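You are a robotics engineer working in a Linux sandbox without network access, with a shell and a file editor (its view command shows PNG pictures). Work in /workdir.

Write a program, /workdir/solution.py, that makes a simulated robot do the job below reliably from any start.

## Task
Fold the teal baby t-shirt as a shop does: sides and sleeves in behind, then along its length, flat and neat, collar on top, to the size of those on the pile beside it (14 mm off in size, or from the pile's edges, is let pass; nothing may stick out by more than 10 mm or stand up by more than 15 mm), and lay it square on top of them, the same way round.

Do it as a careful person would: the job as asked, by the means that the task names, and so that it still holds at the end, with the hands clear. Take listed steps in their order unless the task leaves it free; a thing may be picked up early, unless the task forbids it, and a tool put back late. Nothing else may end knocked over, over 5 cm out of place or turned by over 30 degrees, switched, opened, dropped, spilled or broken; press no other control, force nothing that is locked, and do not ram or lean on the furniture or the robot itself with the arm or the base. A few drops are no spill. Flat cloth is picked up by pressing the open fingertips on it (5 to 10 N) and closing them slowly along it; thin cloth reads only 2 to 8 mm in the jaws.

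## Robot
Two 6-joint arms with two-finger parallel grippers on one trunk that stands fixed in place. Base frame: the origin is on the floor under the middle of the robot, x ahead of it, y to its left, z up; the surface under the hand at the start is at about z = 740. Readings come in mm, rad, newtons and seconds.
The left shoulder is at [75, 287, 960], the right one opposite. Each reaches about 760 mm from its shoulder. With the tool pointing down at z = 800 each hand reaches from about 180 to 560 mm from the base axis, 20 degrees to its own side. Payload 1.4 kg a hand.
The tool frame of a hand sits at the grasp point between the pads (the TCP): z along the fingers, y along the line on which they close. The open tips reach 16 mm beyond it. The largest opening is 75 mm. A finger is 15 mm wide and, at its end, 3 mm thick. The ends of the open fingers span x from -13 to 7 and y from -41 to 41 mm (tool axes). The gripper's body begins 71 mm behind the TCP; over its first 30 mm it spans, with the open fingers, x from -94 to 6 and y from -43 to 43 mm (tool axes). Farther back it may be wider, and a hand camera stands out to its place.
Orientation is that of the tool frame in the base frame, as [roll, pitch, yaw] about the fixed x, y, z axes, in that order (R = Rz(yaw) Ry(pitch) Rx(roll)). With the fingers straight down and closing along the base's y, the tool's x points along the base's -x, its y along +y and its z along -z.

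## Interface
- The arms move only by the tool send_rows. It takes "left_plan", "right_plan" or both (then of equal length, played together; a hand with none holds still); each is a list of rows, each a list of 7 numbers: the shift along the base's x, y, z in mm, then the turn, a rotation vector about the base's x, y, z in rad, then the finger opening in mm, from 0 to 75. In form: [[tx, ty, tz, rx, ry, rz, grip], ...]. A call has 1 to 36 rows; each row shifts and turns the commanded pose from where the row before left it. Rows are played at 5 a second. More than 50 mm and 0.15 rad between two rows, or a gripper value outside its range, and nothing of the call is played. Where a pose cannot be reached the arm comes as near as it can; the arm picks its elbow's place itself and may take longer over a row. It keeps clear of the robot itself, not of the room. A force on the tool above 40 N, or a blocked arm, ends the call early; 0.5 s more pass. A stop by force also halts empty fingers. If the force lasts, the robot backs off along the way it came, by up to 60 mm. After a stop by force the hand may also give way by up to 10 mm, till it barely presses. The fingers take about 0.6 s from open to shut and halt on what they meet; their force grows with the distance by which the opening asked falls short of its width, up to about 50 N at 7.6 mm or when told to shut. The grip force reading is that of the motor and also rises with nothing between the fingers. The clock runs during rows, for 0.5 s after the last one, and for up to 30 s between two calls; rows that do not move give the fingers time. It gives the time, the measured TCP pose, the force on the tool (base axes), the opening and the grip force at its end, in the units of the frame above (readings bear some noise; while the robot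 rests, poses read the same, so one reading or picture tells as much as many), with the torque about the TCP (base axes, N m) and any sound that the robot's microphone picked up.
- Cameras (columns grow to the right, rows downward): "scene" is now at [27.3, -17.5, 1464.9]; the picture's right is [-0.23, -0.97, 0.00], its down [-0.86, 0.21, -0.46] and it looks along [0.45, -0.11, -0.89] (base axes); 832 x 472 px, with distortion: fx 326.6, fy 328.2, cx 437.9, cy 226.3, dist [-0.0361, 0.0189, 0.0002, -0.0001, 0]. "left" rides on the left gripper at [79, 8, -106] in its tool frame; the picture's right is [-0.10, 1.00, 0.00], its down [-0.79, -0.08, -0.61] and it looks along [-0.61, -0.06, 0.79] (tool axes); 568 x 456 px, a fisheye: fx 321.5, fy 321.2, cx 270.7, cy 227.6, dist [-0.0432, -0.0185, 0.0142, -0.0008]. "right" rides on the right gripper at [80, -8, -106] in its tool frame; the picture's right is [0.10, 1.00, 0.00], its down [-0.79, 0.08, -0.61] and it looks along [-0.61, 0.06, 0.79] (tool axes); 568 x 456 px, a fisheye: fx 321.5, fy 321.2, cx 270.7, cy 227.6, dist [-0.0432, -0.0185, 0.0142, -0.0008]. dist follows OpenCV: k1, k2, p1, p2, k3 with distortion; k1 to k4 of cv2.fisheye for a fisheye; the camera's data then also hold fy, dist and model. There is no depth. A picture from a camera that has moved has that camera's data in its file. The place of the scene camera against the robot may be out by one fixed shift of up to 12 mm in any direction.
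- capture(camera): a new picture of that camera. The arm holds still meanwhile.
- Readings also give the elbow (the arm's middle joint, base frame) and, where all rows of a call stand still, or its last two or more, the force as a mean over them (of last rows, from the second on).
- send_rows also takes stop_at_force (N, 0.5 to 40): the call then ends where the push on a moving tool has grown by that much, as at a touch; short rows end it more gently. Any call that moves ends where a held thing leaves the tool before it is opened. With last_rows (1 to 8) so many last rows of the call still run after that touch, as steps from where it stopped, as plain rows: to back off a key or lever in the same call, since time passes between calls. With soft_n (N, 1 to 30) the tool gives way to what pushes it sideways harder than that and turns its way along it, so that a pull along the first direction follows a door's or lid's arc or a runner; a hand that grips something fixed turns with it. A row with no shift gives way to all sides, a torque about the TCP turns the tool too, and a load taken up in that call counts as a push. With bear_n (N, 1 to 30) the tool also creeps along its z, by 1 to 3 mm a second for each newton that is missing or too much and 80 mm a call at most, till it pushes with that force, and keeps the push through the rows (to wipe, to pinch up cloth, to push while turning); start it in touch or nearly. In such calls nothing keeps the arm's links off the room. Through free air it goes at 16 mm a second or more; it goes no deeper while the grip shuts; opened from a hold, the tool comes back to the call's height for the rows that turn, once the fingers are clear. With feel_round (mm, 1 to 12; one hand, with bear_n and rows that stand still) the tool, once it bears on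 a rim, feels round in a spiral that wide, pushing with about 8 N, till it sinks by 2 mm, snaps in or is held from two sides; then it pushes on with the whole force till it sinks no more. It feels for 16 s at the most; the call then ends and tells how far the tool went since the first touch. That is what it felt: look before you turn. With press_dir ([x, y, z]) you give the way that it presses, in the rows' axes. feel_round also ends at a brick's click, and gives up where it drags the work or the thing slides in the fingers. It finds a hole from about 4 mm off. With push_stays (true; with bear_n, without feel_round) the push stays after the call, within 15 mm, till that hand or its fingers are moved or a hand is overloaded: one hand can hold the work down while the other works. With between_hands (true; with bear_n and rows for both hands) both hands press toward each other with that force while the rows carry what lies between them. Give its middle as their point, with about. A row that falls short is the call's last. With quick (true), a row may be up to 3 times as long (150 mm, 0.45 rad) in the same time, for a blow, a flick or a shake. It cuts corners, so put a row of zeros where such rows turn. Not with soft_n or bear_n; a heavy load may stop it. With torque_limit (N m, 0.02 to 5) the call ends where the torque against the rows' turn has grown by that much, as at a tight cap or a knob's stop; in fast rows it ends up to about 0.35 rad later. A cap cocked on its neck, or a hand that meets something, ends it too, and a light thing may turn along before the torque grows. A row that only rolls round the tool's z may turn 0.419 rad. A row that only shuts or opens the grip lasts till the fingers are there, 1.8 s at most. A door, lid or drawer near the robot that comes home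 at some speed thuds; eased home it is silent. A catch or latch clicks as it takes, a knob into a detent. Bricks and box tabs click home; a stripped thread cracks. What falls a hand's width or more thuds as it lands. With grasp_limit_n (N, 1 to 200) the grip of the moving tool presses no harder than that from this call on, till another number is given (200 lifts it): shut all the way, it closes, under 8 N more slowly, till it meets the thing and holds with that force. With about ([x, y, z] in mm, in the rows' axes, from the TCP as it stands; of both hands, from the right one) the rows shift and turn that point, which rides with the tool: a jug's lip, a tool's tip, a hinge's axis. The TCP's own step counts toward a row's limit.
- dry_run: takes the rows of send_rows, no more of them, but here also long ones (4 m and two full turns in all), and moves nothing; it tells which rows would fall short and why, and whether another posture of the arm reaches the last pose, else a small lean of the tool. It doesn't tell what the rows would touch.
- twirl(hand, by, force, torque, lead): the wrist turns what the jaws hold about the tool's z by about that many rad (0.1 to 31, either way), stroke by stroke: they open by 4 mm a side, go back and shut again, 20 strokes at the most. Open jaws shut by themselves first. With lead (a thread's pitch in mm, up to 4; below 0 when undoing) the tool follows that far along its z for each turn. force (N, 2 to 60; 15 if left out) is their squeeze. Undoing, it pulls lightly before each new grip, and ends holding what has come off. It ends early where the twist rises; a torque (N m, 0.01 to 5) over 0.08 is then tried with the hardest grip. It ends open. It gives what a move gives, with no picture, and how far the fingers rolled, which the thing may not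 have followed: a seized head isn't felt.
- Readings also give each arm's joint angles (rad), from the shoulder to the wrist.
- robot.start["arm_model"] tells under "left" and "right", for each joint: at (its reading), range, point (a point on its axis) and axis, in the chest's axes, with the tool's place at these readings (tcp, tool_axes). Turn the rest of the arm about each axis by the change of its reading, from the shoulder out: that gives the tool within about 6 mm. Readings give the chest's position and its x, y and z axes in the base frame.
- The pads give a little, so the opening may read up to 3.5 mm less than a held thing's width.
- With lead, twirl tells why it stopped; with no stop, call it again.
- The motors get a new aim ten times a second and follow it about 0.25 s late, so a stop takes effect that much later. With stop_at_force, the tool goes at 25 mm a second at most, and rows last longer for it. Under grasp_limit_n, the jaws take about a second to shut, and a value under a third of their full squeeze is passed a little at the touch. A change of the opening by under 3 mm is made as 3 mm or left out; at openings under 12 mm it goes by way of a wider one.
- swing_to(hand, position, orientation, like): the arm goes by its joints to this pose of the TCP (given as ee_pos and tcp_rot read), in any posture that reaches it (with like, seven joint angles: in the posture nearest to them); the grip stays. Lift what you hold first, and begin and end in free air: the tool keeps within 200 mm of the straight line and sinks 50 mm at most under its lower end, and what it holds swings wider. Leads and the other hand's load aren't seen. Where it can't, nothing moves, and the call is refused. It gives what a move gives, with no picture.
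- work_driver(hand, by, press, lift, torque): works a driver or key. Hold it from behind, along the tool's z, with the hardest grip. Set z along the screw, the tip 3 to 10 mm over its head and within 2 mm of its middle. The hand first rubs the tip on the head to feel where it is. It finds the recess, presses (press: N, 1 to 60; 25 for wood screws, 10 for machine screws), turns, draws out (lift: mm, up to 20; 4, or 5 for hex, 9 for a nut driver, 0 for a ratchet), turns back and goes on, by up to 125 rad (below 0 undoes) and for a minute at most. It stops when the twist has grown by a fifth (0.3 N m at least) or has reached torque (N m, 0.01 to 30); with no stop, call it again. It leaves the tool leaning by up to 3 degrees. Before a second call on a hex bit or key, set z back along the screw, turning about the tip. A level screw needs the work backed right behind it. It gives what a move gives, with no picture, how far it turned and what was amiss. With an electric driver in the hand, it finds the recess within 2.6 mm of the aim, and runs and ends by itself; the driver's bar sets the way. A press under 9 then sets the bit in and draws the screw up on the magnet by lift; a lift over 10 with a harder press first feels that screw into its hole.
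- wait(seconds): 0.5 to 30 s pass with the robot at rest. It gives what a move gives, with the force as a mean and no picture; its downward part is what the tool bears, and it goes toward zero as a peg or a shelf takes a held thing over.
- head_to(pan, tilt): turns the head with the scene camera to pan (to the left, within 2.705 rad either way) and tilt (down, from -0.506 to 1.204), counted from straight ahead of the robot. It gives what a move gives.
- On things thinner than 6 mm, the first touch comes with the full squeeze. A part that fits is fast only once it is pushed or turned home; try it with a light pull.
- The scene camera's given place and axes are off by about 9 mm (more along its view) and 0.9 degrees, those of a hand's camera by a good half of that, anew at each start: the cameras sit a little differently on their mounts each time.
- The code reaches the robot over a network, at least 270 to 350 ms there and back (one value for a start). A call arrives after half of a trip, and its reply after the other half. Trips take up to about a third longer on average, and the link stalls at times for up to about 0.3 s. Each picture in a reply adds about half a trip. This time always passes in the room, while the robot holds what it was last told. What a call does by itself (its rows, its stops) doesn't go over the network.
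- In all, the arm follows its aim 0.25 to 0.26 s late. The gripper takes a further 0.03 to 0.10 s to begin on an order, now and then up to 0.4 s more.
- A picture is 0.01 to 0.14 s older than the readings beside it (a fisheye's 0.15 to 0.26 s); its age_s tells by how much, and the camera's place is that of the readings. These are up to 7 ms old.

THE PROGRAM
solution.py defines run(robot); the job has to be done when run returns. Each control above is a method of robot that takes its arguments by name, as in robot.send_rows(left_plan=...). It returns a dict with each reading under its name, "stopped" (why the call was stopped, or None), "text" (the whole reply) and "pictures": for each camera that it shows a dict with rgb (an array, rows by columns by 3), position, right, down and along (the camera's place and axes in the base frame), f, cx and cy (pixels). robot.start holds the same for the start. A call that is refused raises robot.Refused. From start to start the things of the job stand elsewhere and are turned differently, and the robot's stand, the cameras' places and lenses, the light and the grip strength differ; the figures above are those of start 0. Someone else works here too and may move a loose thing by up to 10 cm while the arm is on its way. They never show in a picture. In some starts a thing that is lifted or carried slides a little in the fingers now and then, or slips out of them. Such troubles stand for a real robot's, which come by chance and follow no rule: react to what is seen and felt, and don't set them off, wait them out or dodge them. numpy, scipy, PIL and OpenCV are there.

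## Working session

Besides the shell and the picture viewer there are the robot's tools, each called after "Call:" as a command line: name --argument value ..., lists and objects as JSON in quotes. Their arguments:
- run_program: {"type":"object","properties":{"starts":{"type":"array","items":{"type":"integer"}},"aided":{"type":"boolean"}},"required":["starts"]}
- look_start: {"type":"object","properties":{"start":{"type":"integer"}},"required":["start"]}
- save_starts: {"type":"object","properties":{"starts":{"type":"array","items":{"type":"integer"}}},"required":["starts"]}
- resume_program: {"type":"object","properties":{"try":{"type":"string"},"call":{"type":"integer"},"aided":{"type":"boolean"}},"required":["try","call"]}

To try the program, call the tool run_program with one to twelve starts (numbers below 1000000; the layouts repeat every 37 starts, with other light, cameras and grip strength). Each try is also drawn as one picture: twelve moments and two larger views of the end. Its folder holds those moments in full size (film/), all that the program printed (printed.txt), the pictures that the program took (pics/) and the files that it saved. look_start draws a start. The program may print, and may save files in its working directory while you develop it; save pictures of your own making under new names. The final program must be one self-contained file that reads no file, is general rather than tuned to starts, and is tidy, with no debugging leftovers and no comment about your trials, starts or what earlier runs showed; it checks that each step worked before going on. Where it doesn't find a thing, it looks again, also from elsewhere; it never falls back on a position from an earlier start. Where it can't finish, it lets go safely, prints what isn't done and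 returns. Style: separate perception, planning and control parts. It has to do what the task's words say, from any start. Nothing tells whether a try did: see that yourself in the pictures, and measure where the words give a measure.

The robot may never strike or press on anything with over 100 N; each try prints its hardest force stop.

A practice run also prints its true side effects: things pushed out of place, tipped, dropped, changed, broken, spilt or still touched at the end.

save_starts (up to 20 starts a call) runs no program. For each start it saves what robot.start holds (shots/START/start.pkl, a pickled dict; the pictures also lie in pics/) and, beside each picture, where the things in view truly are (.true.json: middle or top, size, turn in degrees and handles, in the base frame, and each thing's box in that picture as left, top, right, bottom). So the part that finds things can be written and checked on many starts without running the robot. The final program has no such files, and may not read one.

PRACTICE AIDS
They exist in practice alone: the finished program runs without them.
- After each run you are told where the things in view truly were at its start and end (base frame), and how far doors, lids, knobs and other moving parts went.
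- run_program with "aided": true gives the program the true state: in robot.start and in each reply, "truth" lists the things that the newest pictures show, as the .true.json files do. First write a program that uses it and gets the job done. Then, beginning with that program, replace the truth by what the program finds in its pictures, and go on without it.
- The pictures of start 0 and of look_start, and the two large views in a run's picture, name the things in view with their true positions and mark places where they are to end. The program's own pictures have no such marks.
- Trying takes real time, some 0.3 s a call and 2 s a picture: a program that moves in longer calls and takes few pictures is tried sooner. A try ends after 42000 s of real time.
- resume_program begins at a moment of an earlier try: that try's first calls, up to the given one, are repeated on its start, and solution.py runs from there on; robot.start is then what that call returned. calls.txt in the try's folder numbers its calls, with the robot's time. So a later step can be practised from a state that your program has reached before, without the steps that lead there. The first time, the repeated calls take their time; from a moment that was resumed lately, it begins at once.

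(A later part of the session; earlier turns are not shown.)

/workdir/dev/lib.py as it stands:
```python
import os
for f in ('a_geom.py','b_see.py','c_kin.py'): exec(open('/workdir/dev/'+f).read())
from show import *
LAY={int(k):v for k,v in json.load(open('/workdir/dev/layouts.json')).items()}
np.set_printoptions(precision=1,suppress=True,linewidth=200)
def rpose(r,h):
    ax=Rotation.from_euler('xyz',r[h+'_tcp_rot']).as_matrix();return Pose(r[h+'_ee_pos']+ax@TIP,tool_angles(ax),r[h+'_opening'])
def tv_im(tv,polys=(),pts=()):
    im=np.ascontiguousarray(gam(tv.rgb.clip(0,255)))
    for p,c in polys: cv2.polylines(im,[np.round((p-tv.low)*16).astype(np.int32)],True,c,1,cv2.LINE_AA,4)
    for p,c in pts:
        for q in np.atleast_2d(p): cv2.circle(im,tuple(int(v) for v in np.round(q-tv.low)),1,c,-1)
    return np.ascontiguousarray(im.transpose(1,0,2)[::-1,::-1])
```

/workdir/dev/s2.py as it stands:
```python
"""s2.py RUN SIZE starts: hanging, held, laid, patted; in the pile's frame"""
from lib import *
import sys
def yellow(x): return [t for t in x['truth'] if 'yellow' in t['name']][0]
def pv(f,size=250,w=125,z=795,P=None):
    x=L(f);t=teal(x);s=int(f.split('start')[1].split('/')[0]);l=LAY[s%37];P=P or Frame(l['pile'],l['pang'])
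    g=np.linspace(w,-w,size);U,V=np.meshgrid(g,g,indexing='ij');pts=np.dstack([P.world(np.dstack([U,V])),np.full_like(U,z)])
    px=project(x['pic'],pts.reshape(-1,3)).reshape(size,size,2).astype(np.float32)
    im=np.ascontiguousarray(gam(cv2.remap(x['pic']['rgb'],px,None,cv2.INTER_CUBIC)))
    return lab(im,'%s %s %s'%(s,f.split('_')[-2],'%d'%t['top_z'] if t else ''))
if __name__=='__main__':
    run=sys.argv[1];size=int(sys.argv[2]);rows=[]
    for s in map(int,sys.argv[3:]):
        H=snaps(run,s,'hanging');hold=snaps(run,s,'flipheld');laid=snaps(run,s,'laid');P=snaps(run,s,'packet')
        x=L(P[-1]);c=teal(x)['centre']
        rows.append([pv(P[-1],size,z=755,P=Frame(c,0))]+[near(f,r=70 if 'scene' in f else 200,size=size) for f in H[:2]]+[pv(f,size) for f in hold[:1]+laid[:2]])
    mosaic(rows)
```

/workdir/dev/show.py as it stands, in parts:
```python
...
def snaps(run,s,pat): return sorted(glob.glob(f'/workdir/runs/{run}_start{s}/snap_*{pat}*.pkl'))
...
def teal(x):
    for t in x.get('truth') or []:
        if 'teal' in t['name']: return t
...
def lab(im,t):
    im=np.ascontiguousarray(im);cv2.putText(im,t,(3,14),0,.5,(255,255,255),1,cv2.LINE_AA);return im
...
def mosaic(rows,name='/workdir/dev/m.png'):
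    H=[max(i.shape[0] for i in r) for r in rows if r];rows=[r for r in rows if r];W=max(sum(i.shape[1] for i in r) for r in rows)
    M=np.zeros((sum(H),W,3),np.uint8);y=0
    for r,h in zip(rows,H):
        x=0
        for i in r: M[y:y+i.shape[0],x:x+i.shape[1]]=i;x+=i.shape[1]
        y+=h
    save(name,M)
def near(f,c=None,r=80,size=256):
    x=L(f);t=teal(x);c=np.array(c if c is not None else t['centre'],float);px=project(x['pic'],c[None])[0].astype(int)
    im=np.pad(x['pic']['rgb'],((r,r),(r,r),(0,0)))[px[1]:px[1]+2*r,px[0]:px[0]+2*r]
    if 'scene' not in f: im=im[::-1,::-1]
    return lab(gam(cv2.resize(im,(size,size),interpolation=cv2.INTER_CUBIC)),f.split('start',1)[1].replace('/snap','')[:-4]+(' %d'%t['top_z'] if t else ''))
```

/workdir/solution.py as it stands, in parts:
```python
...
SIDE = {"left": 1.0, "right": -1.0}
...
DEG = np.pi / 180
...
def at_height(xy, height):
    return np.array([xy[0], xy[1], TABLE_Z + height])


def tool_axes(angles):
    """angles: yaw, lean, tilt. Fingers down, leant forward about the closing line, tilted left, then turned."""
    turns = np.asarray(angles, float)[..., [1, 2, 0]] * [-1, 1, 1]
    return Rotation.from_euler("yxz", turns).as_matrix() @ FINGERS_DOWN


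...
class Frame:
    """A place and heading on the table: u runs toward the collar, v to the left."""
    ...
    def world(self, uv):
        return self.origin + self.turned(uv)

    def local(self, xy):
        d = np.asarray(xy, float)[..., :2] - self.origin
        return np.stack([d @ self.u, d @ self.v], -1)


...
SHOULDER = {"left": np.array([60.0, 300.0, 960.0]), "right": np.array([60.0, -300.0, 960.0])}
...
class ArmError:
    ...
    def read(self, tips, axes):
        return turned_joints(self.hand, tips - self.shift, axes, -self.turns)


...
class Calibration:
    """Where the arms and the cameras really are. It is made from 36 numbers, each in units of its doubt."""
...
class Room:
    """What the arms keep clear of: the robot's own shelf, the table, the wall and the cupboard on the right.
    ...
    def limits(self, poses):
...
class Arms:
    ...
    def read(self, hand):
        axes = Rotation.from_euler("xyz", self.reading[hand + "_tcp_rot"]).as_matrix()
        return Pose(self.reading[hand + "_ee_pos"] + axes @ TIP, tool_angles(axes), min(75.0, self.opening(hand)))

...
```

View /workdir/dev/m.png

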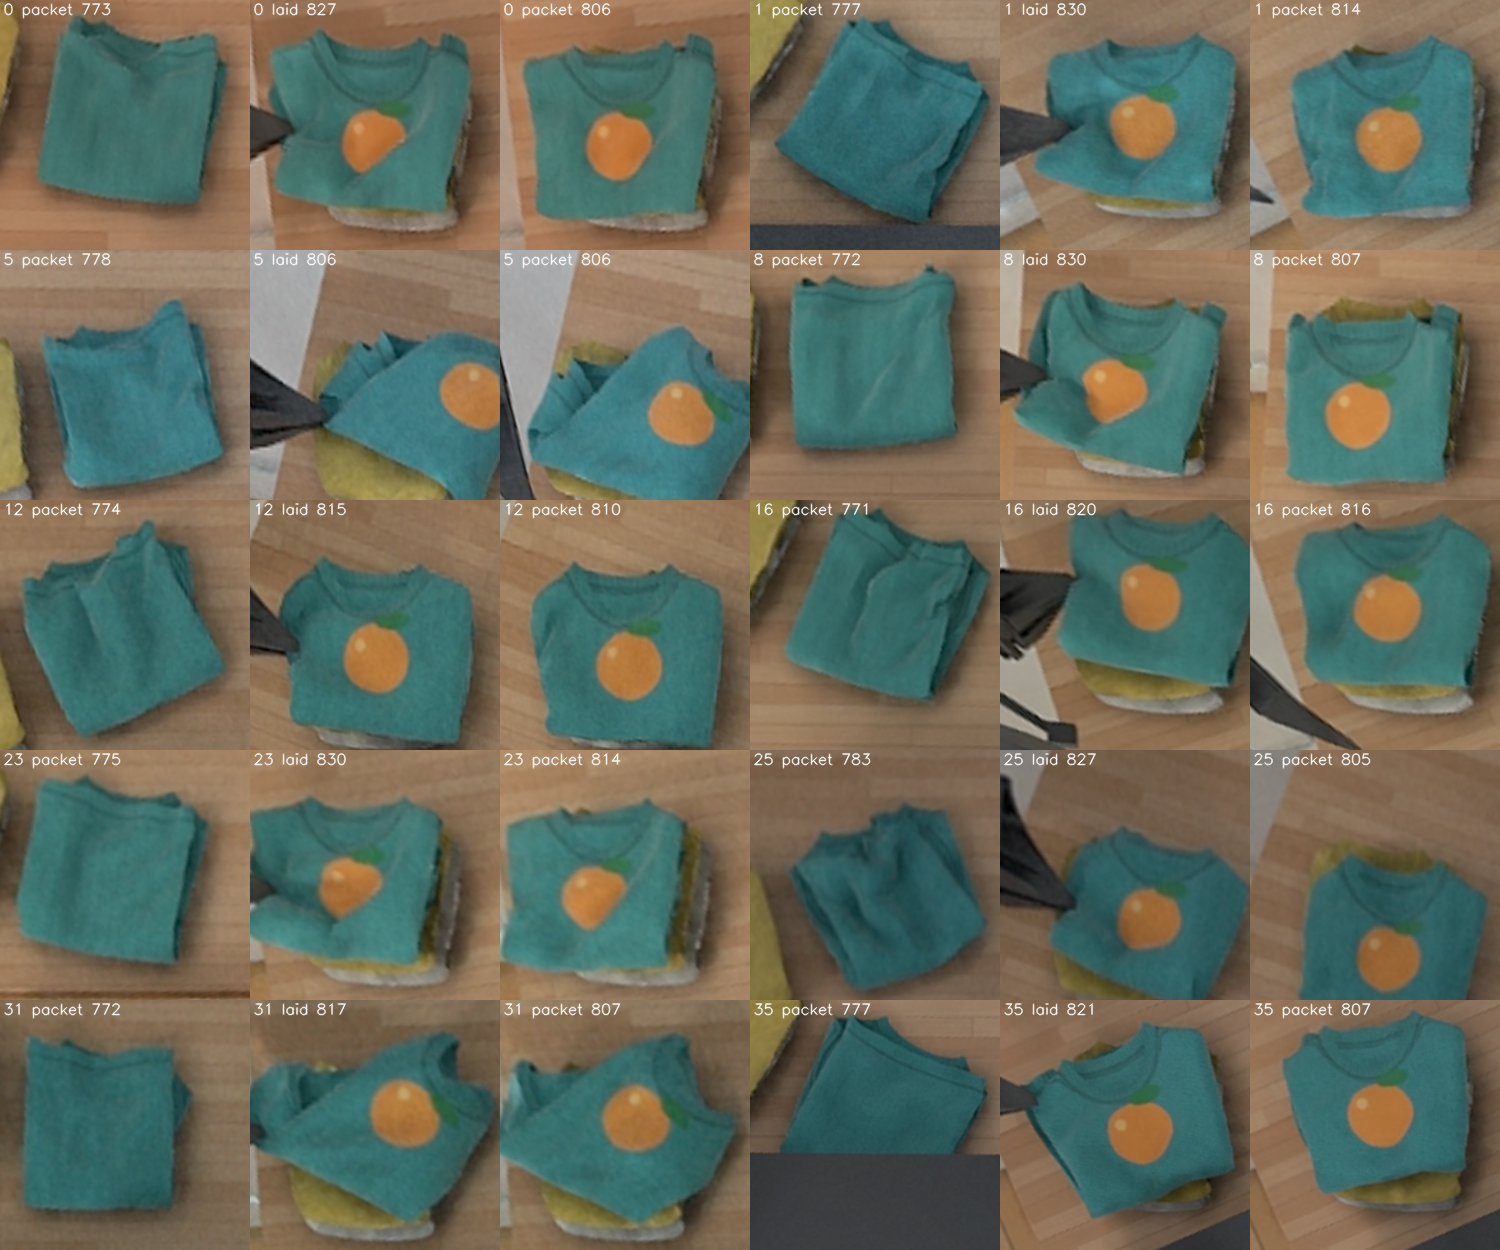

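```bash
cd /workdir/dev; export OMP_NUM_THREADS=1; python3 - <<'E'
from lib import *
exec(open('d_plan.py').read())
rng=np.random.default_rng(0)
def best(room,P,uv,z,hand='right',tilts=(-10,65),leans=(10,70),yw=12):
    n=1500;k=SIDE[hand]
    A=np.stack([P.angle-k*np.pi/2+rng.uniform(-yw,yw,n)*DEG,rng.uniform(*leans,n)*DEG,k*rng.uniform(*tilts,n)*DEG],1)
    T=np.tile(at_height(P.world(uv),z),(n,1));sp=room.limits({hand:(T,tool_axes(A))}).min(0);j=sp.argmax();return sp[j],np.round((A[j]-[P.angle-k*np.pi/2,0,0])/DEG)
for i,l in sorted(LAY.items(),key=lambda kv:np.linalg.norm(Frame(kv[1]['pile'],kv[1]['pang']).world([80,-62])-SHOULDER['right'][:2])):
    room=Room(l['pivot'][0]+337,l['pivot'][1]+75,Calibration().errors);P=Frame(l['pile'],l['pang'])
    d=lambda uv:round(np.linalg.norm(P.world(uv)-SHOULDER['right'][:2]))
    e=best(room,P,[-68,-62],52);h=best(room,P,[80,-62],195)
    lim=[u for u in range(-100,130,10) if best(room,P,[u,-62],195)[0]>3]
    print(i,round(l['pang']/DEG),'end',d([-68,-62]),round(e[0]),e[1],'hang',d([80,-62]),round(h[0]),h[1],'umax',max(lim) if lim else None)
E
sed -n '/^def roll_track/,/^def release/p' ../runs/020_start31/solution.py; grep -n "^PACKET\|^SINGLE" ../runs/020_start31/solution.py; for s in 0 1 5 8 12 16 23 25 31 35; do echo -n "$s: "; sed -n '/^ROLL/,$p' ../runs/020_start$s/log.txt | grep -E "ROLL|PINCH" | sed -E 's/array//g; s/ +/ /g; s/\.,//g' | tr '\n' ';' | cut -c1-250; echo; done
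```

```text
35 -24 end 581 17 [ 8. 28.  8.] hang 580 144 [  8.  61. -32.] umax 120
27 4 end 547 40 [ 9. 44.  8.] hang 617 142 [  5.  65. -49.] umax 120
22 -20 end 612 55 [ 10.  42. -13.] hang 637 137 [  9.  70. -61.] umax 120
33 6 end 543 81 [-6. 33. -8.] hang 637 143 [-12.  67. -64.] umax 120
11 -14 end 641 18 [10. 45.  7.] hang 660 110 [ 11.  67. -55.] umax 120
28 -2 end 625 48 [  6.  44. -12.] hang 685 94 [  5.  65. -65.] umax 120
21 6 end 606 59 [  2.  40. -14.] hang 689 91 [ -9.  69. -62.] umax 120
4 16 end 586 65 [-11.  37. -12.] hang 691 88 [-11.  64. -64.] umax 120
3 -4 end 632 51 [  6.  41. -23.] hang 694 88 [ -1.  70. -65.] umax 120
1 -26 end 702 16 [ 12.  56. -28.] hang 700 72 [ 11.  69. -63.] umax 120
34 15 end 594 69 [ 12.  31. -25.] hang 705 69 [ -7.  67. -64.] umax 120
2 22 end 585 71 [ -5.  32. -22.] hang 707 66 [ -7.  55. -65.] umax 120
31 -4 end 638 56 [ 11.  40. -30.] hang 710 71 [  1.  68. -64.] umax 120
13 2 end 659 44 [  2.  44. -31.] hang 734 45 [ -9.  68. -62.] umax 120
0 -7 end 658 49 [ 11.  38. -37.] hang 734 46 [ -6.  69. -62.] umax 120
29 -6 end 673 40 [  7.  43. -36.] hang 738 41 [  6.  68. -62.] umax 120
32 22 end 621 62 [  8.  32. -31.] hang 738 38 [-12.  59. -64.] umax 110
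15 7 end 633 59 [  6.  34. -33.] hang 741 37 [-11.  67. -62.] umax 120
18 -7 end 702 17 [ 12.  55. -17.] hang 741 39 [  6.  68. -65.] umax 120
25 20 end 626 61 [  2.  34. -31.] hang 743 34 [-12.  65. -64.] umax 110
17 24 end 627 61 [  0.  38. -28.] hang 745 29 [-10.  62. -63.] umax 110
12 22 end 635 53 [  4.  40. -27.] hang 747 27 [ -7.  60. -63.] umax 110
19 0 end 691 21 [ -1.  54. -13.] hang 748 32 [  7.  66. -64.] umax 120
8 3 end 687 32 [  8.  49. -30.] hang 757 24 [ -5.  69. -65.] umax 110
10 15 end 664 39 [ 10.  46. -26.] hang 758 21 [ -5.  69. -63.] umax 100
14 11 end 652 54 [ -3.  39. -35.] hang 762 15 [-12.  60. -64.] umax 90
20 12 end 660 51 [  9.  33. -40.] hang 765 14 [-10.  65. -64.] umax 90
7 -2 end 710 27 [ 11.  50. -41.] hang 771 11 [  4.  69. -65.] umax 90
23 -10 end 721 22 [ 12.  51. -49.] hang 772 9 [ 10.  69. -63.] umax 90
36 4 end 690 40 [  8.  42. -45.] hang 776 4 [ -5.  64. -65.] umax 80
9 28 end 651 54 [-11.  37. -35.] hang 780 -8 [-12.  51. -64.] umax 60
26 14 end 691 42 [ 11.  41. -44.] hang 787 -6 [-10.  68. -65.] umax 60
6 32 end 693 41 [ -4.  40. -45.] hang 825 -55 [-10.  51. -64.] umax 10
16 -19 end 798 -34 [ 10.  69. -64.] hang 829 -50 [  9.  69. -62.] umax None
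30 -5 end 775 -4 [  9.  67. -63.] hang 854 -71 [ -5.  70. -65.] umax -70
24 6 end 777 -5 [ -1.  69. -64.] hang 863 -83 [ -7.  67. -64.] umax -70
5 12 end 803 -31 [-11.  69. -63.] hang 908 -128 [ -9.  68. -63.] umax None
def roll_track(packet, width, pile, bias):
    """The packet's right edge is rolled over to the pile's left edge. Its other edge stays on the table until the
    packet leans, which keeps the folds shut, and slides onto the pile while the hand bears most of the weight."""
    along = pile.local(packet.origin)[0]
    scale = width / PILE_SIZE[1]
    places = [(along * (1 - 0.3 * (a > 100)), a * scale - width / 2) for a in ROLL[:, 0]]
    way = [at_height(packet.world([0, 14 - width / 2]), 4)]
    way += [at_height(pile.world(uv), PILE_TOP + b) for uv, b in zip(places, ROLL[:, 1])]
    way[1] = way[0] + level(4 * packet.v) + 22 * UP
    tilt = np.append(0, ROLL[:, 2])[:, None]
    early, late = np.clip(1 - tilt / 34, 0, 1), np.clip(tilt / 32 - 1, 0, 1)
    angles = (pile.angle + early * (packet.angle - pile.angle)) * [1, 0, 0] - tilt * DEG * UP
    changes = [(0, 25, 0), early * [-13, -13, 0], late * [25, -25, 0], tilt / 9 * UP, late * [4, 4, 0]]
    return Track(way + bias, angles, [np.multiply(change, DEG) for change in changes], 0)


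def release_moves(grab, pose, opening, out):
573:SINGLE, DOUBLE, PACKET = Cloth(9, 1.5, 1.0, 3, 23), Cloth(14, 3, 2.2, 3, 26), Cloth(12, 4, 4.2, 10, 40)
0: ROLL [([-2 29 0.]), ([ -4 34 -42.]), ([-16 47 -69.])];PINCH left 0 6.2 yaw -9 lean 29 open 39.0;

1: ROLL [([-24 6 0.]), ([ 1 30 -29.]), ([ 4 35 -48.])];PINCH left 0 2.6 yaw -51 lean 6 open 45.0;PINCH left 1 6.1 yaw -51 lean 6 open 49.0;

5: ROLL [([ 2 32 0.]), ([ -0 32 -40.]), ([ -1 36 -65.])];PINCH left 0 3.4 yaw 13 lean 32 open 41.0;PINCH left 1 2.7 yaw 13 lean 32 open 45.0;PINCH left 2 1.5 yaw 13 lean 32 open 49.0;ROLL [([-2 26 0.]), ([ 0 28 -39.]), ([ 0 34 -63.])];PINCH left 0 3.4 y

8: ROLL [([ 1 26 0.]), ([ 1 26 -39.]), ([ 2 26 -63.])];PINCH left 0 4.0 yaw 3 lean 26 open 35.0;PINCH left 1 4.0 yaw 3 lean 26 open 39.0;

12: ROLL [([2 2 0.]), ([ -0 2 -40.]), ([ -0 2 -66.])];PINCH left 0 2.5 yaw 25 lean 2 open 31.0;PINCH left 1 6.5 yaw 25 lean 2 open 35.0;

16: ROLL [([-4 43 0.]), ([ 3 47 -36.]), ([ 10 52 -60.])];PINCH left 0 2.4 yaw -24 lean 43 open 38.0;PINCH left 1 4.5 yaw -24 lean 43 open 42.0;

23: ROLL [([-4 16 0.]), ([ -2 23 -27.]), ([ -6 34 -44.])];PINCH left 0 4.9 yaw -14 lean 16 open 38.0;

25: ROLL [([1 0 0.]), ([ 0 0 -40.]), ([ 0 0 -66.])];PINCH left 0 6.9 yaw 21 lean 0 open 41.0;

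31: ROLL [([ 2 18 0.]), ([ -1 19 -38.]), ([ -2 25 -63.])];PINCH left 0 3.8 yaw -2 lean 18 open 34.0;PINCH left 1 3.6 yaw -2 lean 18 open 38.0;

35: ROLL [([11 -1 0.]), ([ 1 13 -32.]), ([ 5 15 -54.])];PINCH left 0 6.3 yaw -13 lean -1 open 43.0;
```

```bash
cd /workdir/runs; for r in $(ls | sed 's/_start.*//' | uniq | head -28 | tail -20); do d=$(ls -d ${r}_start* | head -1); echo "$r n=$(ls -d ${r}_start* | wc -l) $(ls $d | grep ^snap | sed -E 's/snap_[0-9]+_//; s/.pkl//' | awk '!s[$0]++' | tail -9 | tr '\n' ' ')"; done; cd ../dev; for s in 0 5 8 9 11 14 16 24 26 30 33 35; do echo -n "$s: "; sed -n '/^SHORT/,$p' ../runs/030_start$s/log.txt | grep -E "PINCH" | awk '{printf "%s%s %s z%s; ",substr($2,1,1),$3,$4,$NF}'; echo; done; grep -n "^ROLL" -A3 ../runs/020_start31/solution.py
```

```text
012 n=12 start_scene first_left hover_left hover_right shut_left shut_right pinched_scene 
013 n=8 
014 n=1 way1_scene way1_right way2_scene way2_right way3_scene way3_right over_left end_right end_scene 
015 n=1 way2_right way3_scene way3_right way4_scene way4_right over_left end_right end_scene top_left 
016 n=1 end_right end_scene end1_scene end1_right end2_scene end2_right end3_scene end3_right top_left 
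017 n=1 way3_right over_left end_right end_scene end1_scene end1_right end2_scene end2_right top_left 
018 n=1 way1_right way2_scene way2_right way3_scene way3_right over_left end_right end_scene top_left 
019 n=1 way3_right over_left end_right end_scene end1_scene end1_right end2_scene end2_right top_left 
020 n=12 drawn_scene hemheld_scene packet_scene pile_scene shoved_scene shut_left laid_scene pat_scene side_right 
021 n=1 locate_scene hover_left hover_right shut_left shut_right 
022 n=1 hover_left hover_right shut_left shut_right scooped_scene air_scene air_left laid_scene side_right 
023 n=1 laidover_scene packet_scene pile_scene scooped_scene air_scene air_left laid_scene pat_scene side_right 
024 n=1 shut_left shut_right lifted_left lifted_right drawn_scene laidover_scene packet_scene spun_left top_left 
025 n=1 packet_scene spun_left top_left 
026 n=1 packet_scene side_right pat_scene 
027 n=12 held_scene folded_scene shut_right shut_left lifted_left lifted_right drawn_scene laidover_scene packet_scene 
028 n=10 c05_right c06_right c07_right c08_right c09_right c10_right c11_right c12_right c13_right 
029 n=12 pinched_scene held_scene folded_scene shut_left shut_right drawn_scene hemheld_scene packet_scene pile_scene 
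030 n=12 hemheld_scene packet_scene pile_scene hanging_scene hanging_left flipheld_scene scooped_scene laid_scene side_right 
031 n=12 hemheld_scene packet_scene pile_scene hanging_scene hanging_left flipheld_scene flipheld_left laid_scene side_right 
0: l0 6.8 z4.9; r0 4.2 z6.1; 
5: l0 4.2 z6.2; r0 4.9 z5.4; 
8: l0 4.9 z5.1; r0 4.2 z6.1; 
9: l0 6.1 z5.4; r0 4.2 z7.2; 
11: l0 6.5 z5.6; r0 3.6 z4.8; r1 3.4 z4.3; r2 5.3 z5.1; 
14: l0 2.7 z3.5; r0 3.4 z5.5; l1 3.2 z4.2; r1 3.2 z5.2; l2 3.4 z4.3; r2 3.4 z4.5; 
16: l0 3.5 z6.9; r0 3.4 z6.6; l1 5.9 z5.2; r1 3.5 z5.5; r2 4.8 z4.8; 
24: 
26: l0 6.3 z5.5; r0 5.5 z4.4; 
30: l0 4.4 z5.9; r0 5.1 z4.6; 
33: l0 6.6 z4.5; r0 6.3 z5.7; 
35: l0 6.5 z6.1; r0 3.8 z5.5; r1 5.9 z4.9; 
568:ROLL = np.array([(-171, -14, 3), (-140, 25, 12), (-90, 58, 22), (-25, 70, 34), (20, 84, 42), (55, 102, 49),
569-                 (85, 106, 54), (115, 90, 59), (135, 66, 63), (150, 40, 65), (158, 12, 66)], float)
570-
571-# gap: of the outer fingertip from the rim; thick: the cloth under the inner one; holds: least reading of a good pinch.
```

```bash
cd /workdir/dev; python3 - <<'E'
from lib import *
import glob
rows=[]
for r in ('014','015','016','017','018','019'):
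    d=glob.glob(f'/workdir/runs/{r}_start*')[0]
    fs=[f for f in sorted(glob.glob(d+'/snap_*')) if ('way' in f and 'right' in f)][-4:]+[f for f in sorted(glob.glob(d+'/snap_*')) if 'end' in f and 'scene' in f][:1]+sorted(glob.glob(d+'/snap_*top_left*'))[-1:]
    row=[]
    for f in fs:
        try: row.append(lab(near(f,r=60 if 'scene' in f else 150,size=230),'            '*3+r))
        except Exception as e: pass
    rows.append(row)
mosaic(rows)
E
```

```text
(no output)
```

View /workdir/dev/m.png

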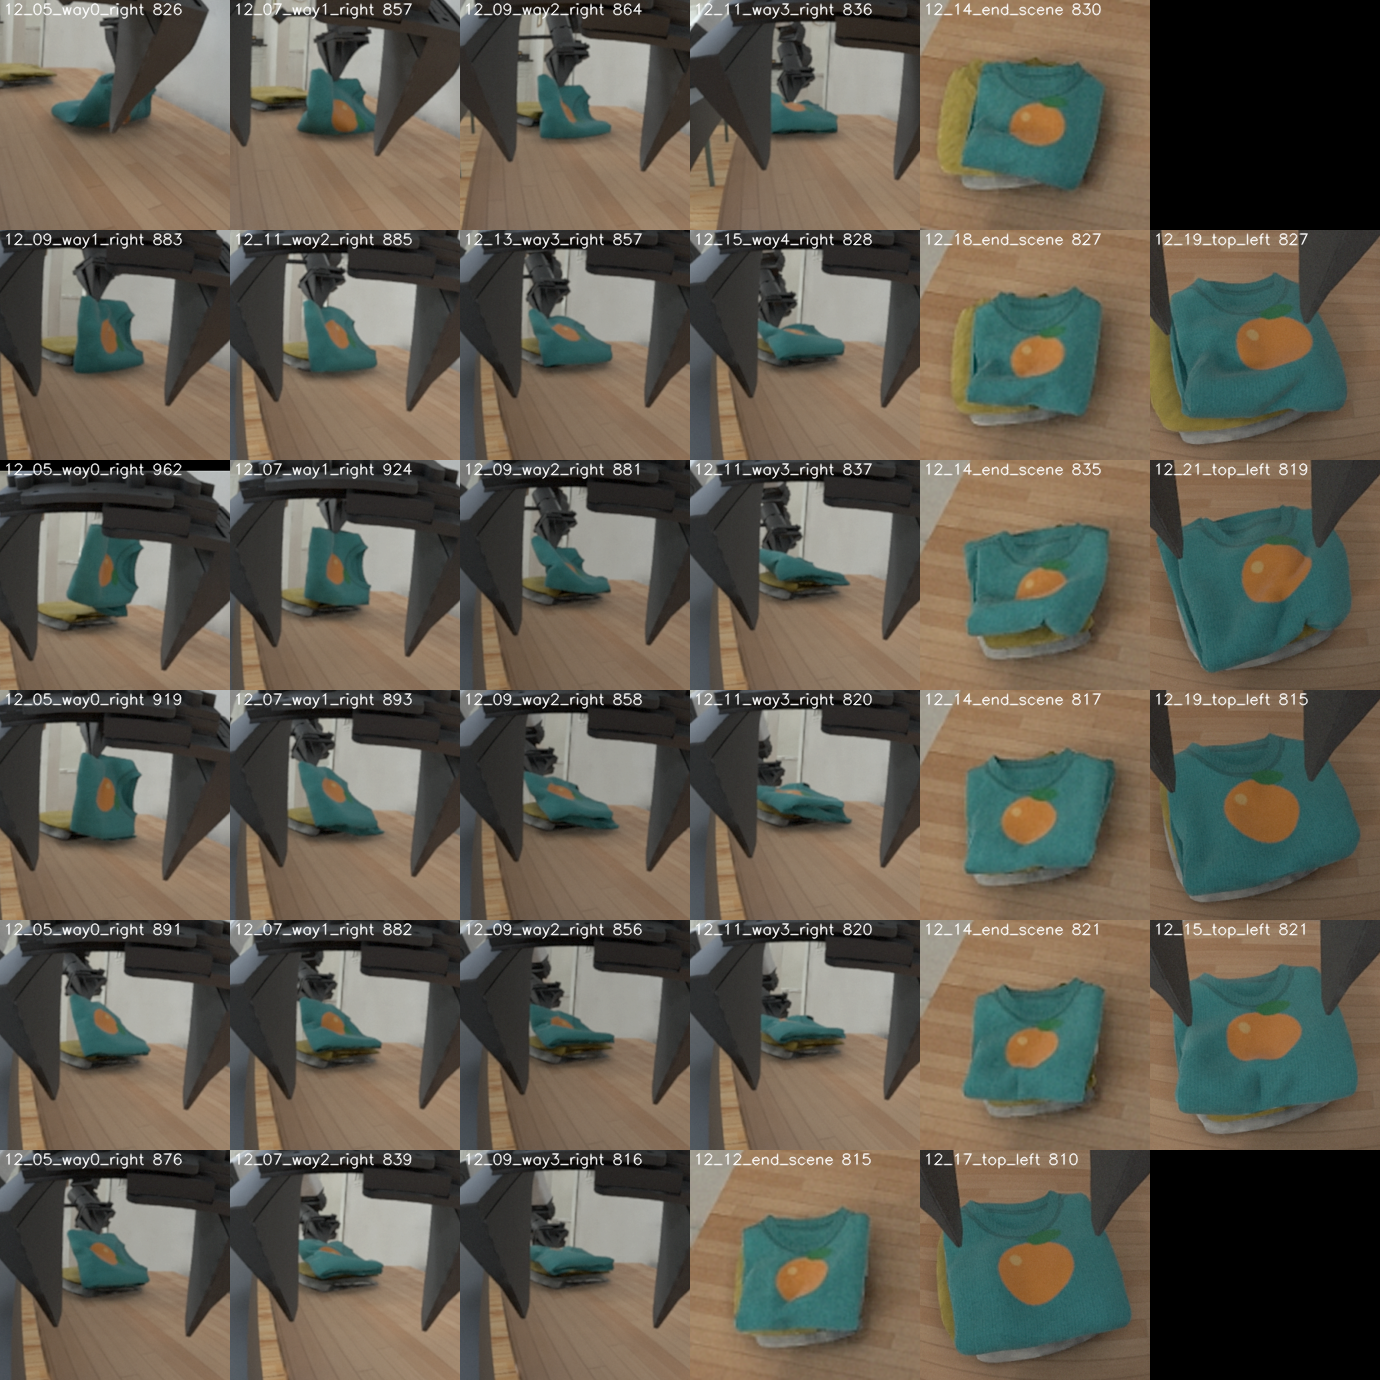

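```bash
cd /workdir/dev; python3 - <<'E'
from s2 import *
import glob
x=L(snaps('020',0,'packet')[-1]);print(teal(x));print(yellow(x))
for s in (0,1,8,12,16,23,25,35):
    x=L(snaps('020',s,'packet')[-1]);y=yellow(x);P=Frame(y['centre'],(y['yaw']+90)*DEG);t=teal(x)
    print(s,P.local(t['corners']).round().astype(int).tolist(),'neck',P.local(t['neck']).round(),'hem',P.local(t['own_corners'][:2]).round().astype(int).tolist(),t['top_z'])
E
sed -n '/def bring_alongside/,/def lay_on_pile/p' ../runs/020_start31/solution.py; sed -n '/def straighten/,/def finish/p' ../runs/020_start31/solution.py | head -40
```

```text
{'name': 'teal baby t-shirt', 'centre': [472.0, 321.0, 790.0], 'corners': [[556.0, 219.0, 780.0], [542.0, 401.0, 801.0], [406.0, 411.0, 791.0], [394.0, 253.0, 790.0]], 'top_z': 806.0, 'own_corners': [[543.0, 361.0, 782.0], [560.0, 230.0, 796.0], [500.0, 328.0, 790.0], [493.0, 297.0, 785.0]], 'lies_open': 0.31, 'neck': [550.0, 308.0, 795.0]}
{'name': 'folded yellow baby t-shirt', 'centre': [489.0, 309.0, 770.0], 'size': [163.0, 178.0, 20.0], 'yaw': -99.0, 'tilt': 0, 'foot_top_z': [760.0, 780.0]}
0 [[80, -78], [38, 99], [-98, 88], [-85, -70]] neck [60.  9.] hem [[45, 60], [82, -67]] 806.0
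1 [[69, -83], [48, 85], [-91, 73], [-75, -82]] neck [72.  2.] hem [[55, 54], [74, -34]] 814.0
8 [[-104, -64], [59, -82], [50, 98], [-103, 95]] neck [45. 11.] hem [[55, 80], [61, -67]] 807.0
12 [[-94, -99], [56, -107], [44, 71], [-99, 59]] neck [ 62. -12.] hem [[60, 38], [57, -92]] 810.0
16 [[72, -100], [69, 70], [-75, 62], [-80, -89]] neck [ 84. -16.] hem [[77, 23], [83, -73]] 816.0
23 [[66, -76], [48, 103], [-90, 91], [-83, -63]] neck [71. 10.] hem [[59, 72], [68, -66]] 814.0
25 [[-108, -91], [29, -113], [20, 65], [-109, 65]] neck [ 40. -18.] hem [[43, 15], [22, -69]] 805.0
35 [[92, -79], [68, 107], [-78, 63], [-51, -81]] neck [92. 16.] hem [[88, 85], [98, -12]] 807.0
    def bring_alongside(self):
        """Slides the packet under two fingertips until it lies square beside the pile."""
        arms, hand = self.arms, "left"
        goal = Frame(self.pile.world([0, -(PILE_SIZE[1] + self.size[1]) / 2 - PILE_GAP]), self.pile.angle)

        def is_there(slack):
            return (np.all(abs(goal.local(self.frame.origin)) < slack * np.array([3, 7]))
                    and abs(goal.angle - self.frame.angle) < slack * 2.5 * DEG)

        if is_there(2):
            return True
        ahead = goal.origin + LAG * unit(goal.origin - self.frame.origin)
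        start = Pose(at_height(self.frame.origin, 6) + arms.bias[hand], [self.frame.angle, 0, 0], 56)
        arms.press_along(hand, start, Pose(at_height(ahead, 6) + arms.bias[hand], [goal.angle, 0, 0], 56), 4)
        for _ in range(2):
            DBG.tag = 'shoved'  # DEV
            self.follow(12, lambda u, v: u < 200, goal, 40)
            DBG.p('SHOVED', goal.local(self.frame.origin), (self.frame.angle - goal.angle) / DEG)  # DEV
            if is_there(1):
                break
            arms.press_on(hand, goal.origin - self.frame.origin, goal.angle - self.frame.angle, 4)
        arms.park([hand], 45)
        return False

    def lay_on_pile(self):
    def straighten(self, hand, descent):
        """Looks at the packet while it is still held, and if need be raises its edge and lays it down anew."""
        for _ in range(2):
            DBG.tag = 'laid'  # DEV
            frame, _ = self.eyes.shirt(PILE_TOP + 12).box(self.pile.angle)
            u, v = self.pile.local(frame.origin)
            swing = (frame.angle - self.pile.angle) * PILE_SIZE[1] / 2
            shift = np.clip([(u + swing) / 2 - (u - swing), -v], (-20, 0), (20, 30))
            DBG.p('LAID', u, v, (frame.angle - self.pile.angle) / DEG, 'shift', shift)  # DEV
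            if shift.max() < 5 and shift.min() > -5:
                return
            lifted, descent = descent[::-1], [p.moved(level(self.pile.world(shift) - self.pile.origin)) for p in descent]
            if not self.arms.play({hand: lifted[1:] + descent + descent[-1:]}):
                return

    def finish(self):
```

```bash
cd /workdir/dev; for s in 0 16 24 9; do sed -n '/^NUDGE/,$p' ../runs/031_start$s/log.txt | head -4 | cut -c1-150; done; python3 - <<'E'
from s2 import *
mosaic([sum([[pv(f,240) for f in snaps('031',s,'laid')[-2:]] for s in ss],[]) for ss in ((0,16,24),(9,30,35))])
E
```

```text
NUDGE [12.6 -6. ]
 t239.9 w3796 n12 |l tip [463 314 800] err [-2.4 -1.7 4 ] r[-0 -0 0] F [2 0 1] op 71.7 
 t242.3 w3903 n9 bear |l tip [470 307 790] err [-11.9  1.8 -0.9] r[ 1 1 -0] F [-9 2 3] op 71.7 
 t243.6 w3956 n3 |l tip [478 306 834] err [-3.5 0.8 -0.6] r[ 0 -0 -0] F [ 0 1 -2] op 71.7 
NUDGE [17.1 -3.1]
 t248.9 w4398 n11 |l tip [461 465 799] err [-0.6 -2.5 2.8] r[-0 -0 -0] F [0 0 3] op 72.0 
 t251.6 w4505 n10 bear |l tip [471 457 793] err [-10.5  0.8  1.6] r[ 1 2 -1] F [-9 -0 4] op 72.0 
 t252.8 w4554 n3 |l tip [479 455 836] err [-2.6 -0.9 -0.7] r[ 0 -0 -1] F [ 2 0 -2] op 72.0 
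NUDGE [14.7 -5.4]
 t260.8 w4519 n10 |l tip [426 471 799] err [-0.9 -1.8 2.9] r[-0 -0 0] F [-1 0 2] op 72.6 
 t263.9 w4655 n9 bear |l tip [438 466 793] err [-10.1 -1.6  2 ] r[-0 2 -0] F [-7 -2 3] op 71.4 
 t265.2 w4705 n3 |l tip [446 467 837] err [-2.2 -0.2 0.4] r[ 0 0 -0] F [ 1 0 -2] op 71.4 
NUDGE [  6.  -11.4]
 t273.7 w4634 n10 |l tip [388 352 801] err [-0.7 -2  4.7] r[-0 -0 -0] F [0 1 3] op 72.2 
 t276.2 w4735 n9 bear |l tip [399 342 791] err [-6.2 -0.7 0.4] r[ 0 1 -1] F [-6 1 4] op 72.6 
 t277.4 w4777 n3 |l tip [404 343 838] err [-0.5 -0.4 2.9] r[ 0 -0 -1] F [-1 0 -2] op 72.2 
```

View /workdir/dev/m.png

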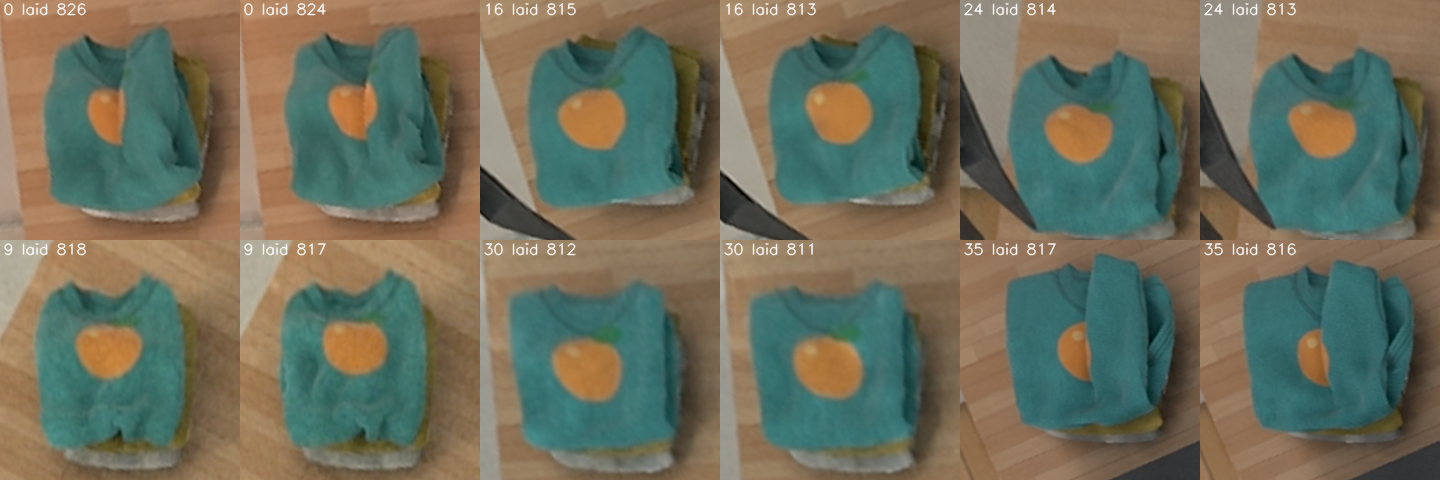

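```bash
cd /workdir/dev; mkdir -p old7; cp a_geom.py b_see.py c_kin.py d_plan.py e_ctl.py j_job.py z_dbg.py z_var.py fake.py old7/; grep -n "^PILE_GAP\|^LAG" ../runs/020_start31/solution.py; python3 - <<'E'
from s2 import *
import re
for s in (0,2,5,9,11,14,16,24,27,30,33,35):
    log=open(f'/workdir/runs/031_start{s}/log.txt').read()
    m=re.findall(r'PACKET \[(.*?)\] (\S+) \[(.*?)\]',log)[-1];F=Frame(np.array(m[0].split(),float),float(m[1])*DEG)
    t=teal(L(snaps('031',s,'packet')[-1]))
    print(s,'size',m[2],'com',F.local(t['centre']),'neck',F.local(t['neck']),'corners',F.local(t['corners']).round().astype(int).tolist(),'hem',F.local(t['own_corners'][:2]).round().astype(int).tolist(),re.findall(r'FOLDED \w+ \[(.*?)\]',log))
E
```

```text
566:PILE_GAP = 25.0
843:LAG = 6.0
0 size 169.7 155.4 com [-8.7  1.5] neck [79.2  7. ] corners [[75, -74], [72, 78], [-82, 80], [-82, -73]] hem [[70, -18], [80, 48]] ['82.  73.2', '71.7 80.4']
2 size 171.2 150.9 com [-10.1   1. ] neck [81.9 -5. ] corners [[-83, -73], [75, -74], [76, 73], [-85, 72]] hem [[82, -36], [70, 34]] ['73.4 76.5', '81.3 73. ']
5 size 169.4 154.9 com [-9.7  0.7] neck [75.4 -2.3] corners [[-85, -69], [63, -79], [70, 76], [-79, 75]] hem [[75, -28], [73, 43]] ['51.2 77. ', '79.7 77.5']
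9 size 169.3 159.1 com [-7.9 -1.6] neck [80.2  0.2] corners [[-79, -81], [72, -80], [77, 71], [-74, 80]] hem [[66, -18], [76, 27]] ['77.4 74.9', '73.  82.7']
11 size 168.2 164.1 com [-8.1  3.3] neck [78.9  4. ] corners [[-80, -77], [78, -76], [75, 78], [-85, 78]] hem [[73, -51], [81, 40]] ['72.9 77.6', '92.3 75.7']
14 size 170.9 158.8 com [-6.8 -0.6] neck [81.8  0.6] corners [[-78, -75], [74, -77], [73, 80], [-81, 76]] hem [[74, -29], [74, 22]] ['73.4 75.8', '72.7 79.6']
16 size 168.4 161.2 com [-8.4  0.3] neck [74.5 -1.3] corners [[-84, -70], [80, -70], [78, 69], [-82, 74]] hem [[81, -35], [76, 26]] ['74.8 77.3', '75.8 79.5']
24 size 171.6 159.2 com [-7.5 -0.5] neck [80.6 -1. ] corners [[73, -80], [76, 70], [-80, 74], [-77, -74]] hem [[76, -24], [75, 46]] ['77.5 76.6', '72.7 77.4']
27 size 171.9 159.3 com [-8.6  1.1] neck [76.2  1.5] corners [[-81, -69], [68, -77], [70, 79], [-77, 81]] hem [[80, -17], [69, 43]] ['74.  76.1', '70.4 81.7']
30 size 172.5 167.5 com [-10.1   3.1] neck [71.  -4.9] corners [[58, -83], [74, 69], [-79, 82], [-84, -69]] hem [[85, -24], [78, 38]] ['78.1 77.6', '75.3 77.9']
33 size 172.7 151.1 com [-11.7   0.3] neck [75.1 -6.3] corners [[-86, -72], [77, -65], [71, 73], [-85, 73]] hem [[80, -33], [62, 24]] ['72.8 76.1', '80.2 71.5']
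35 size 177.1 154.5 com [-13.    1.6] neck [71.3 13.1] corners [[78, -74], [77, 70], [-90, 73], [-86, -72]] hem [[77, -28], [75, 32]] ['76.8 68.2', '75.  79.8']
```

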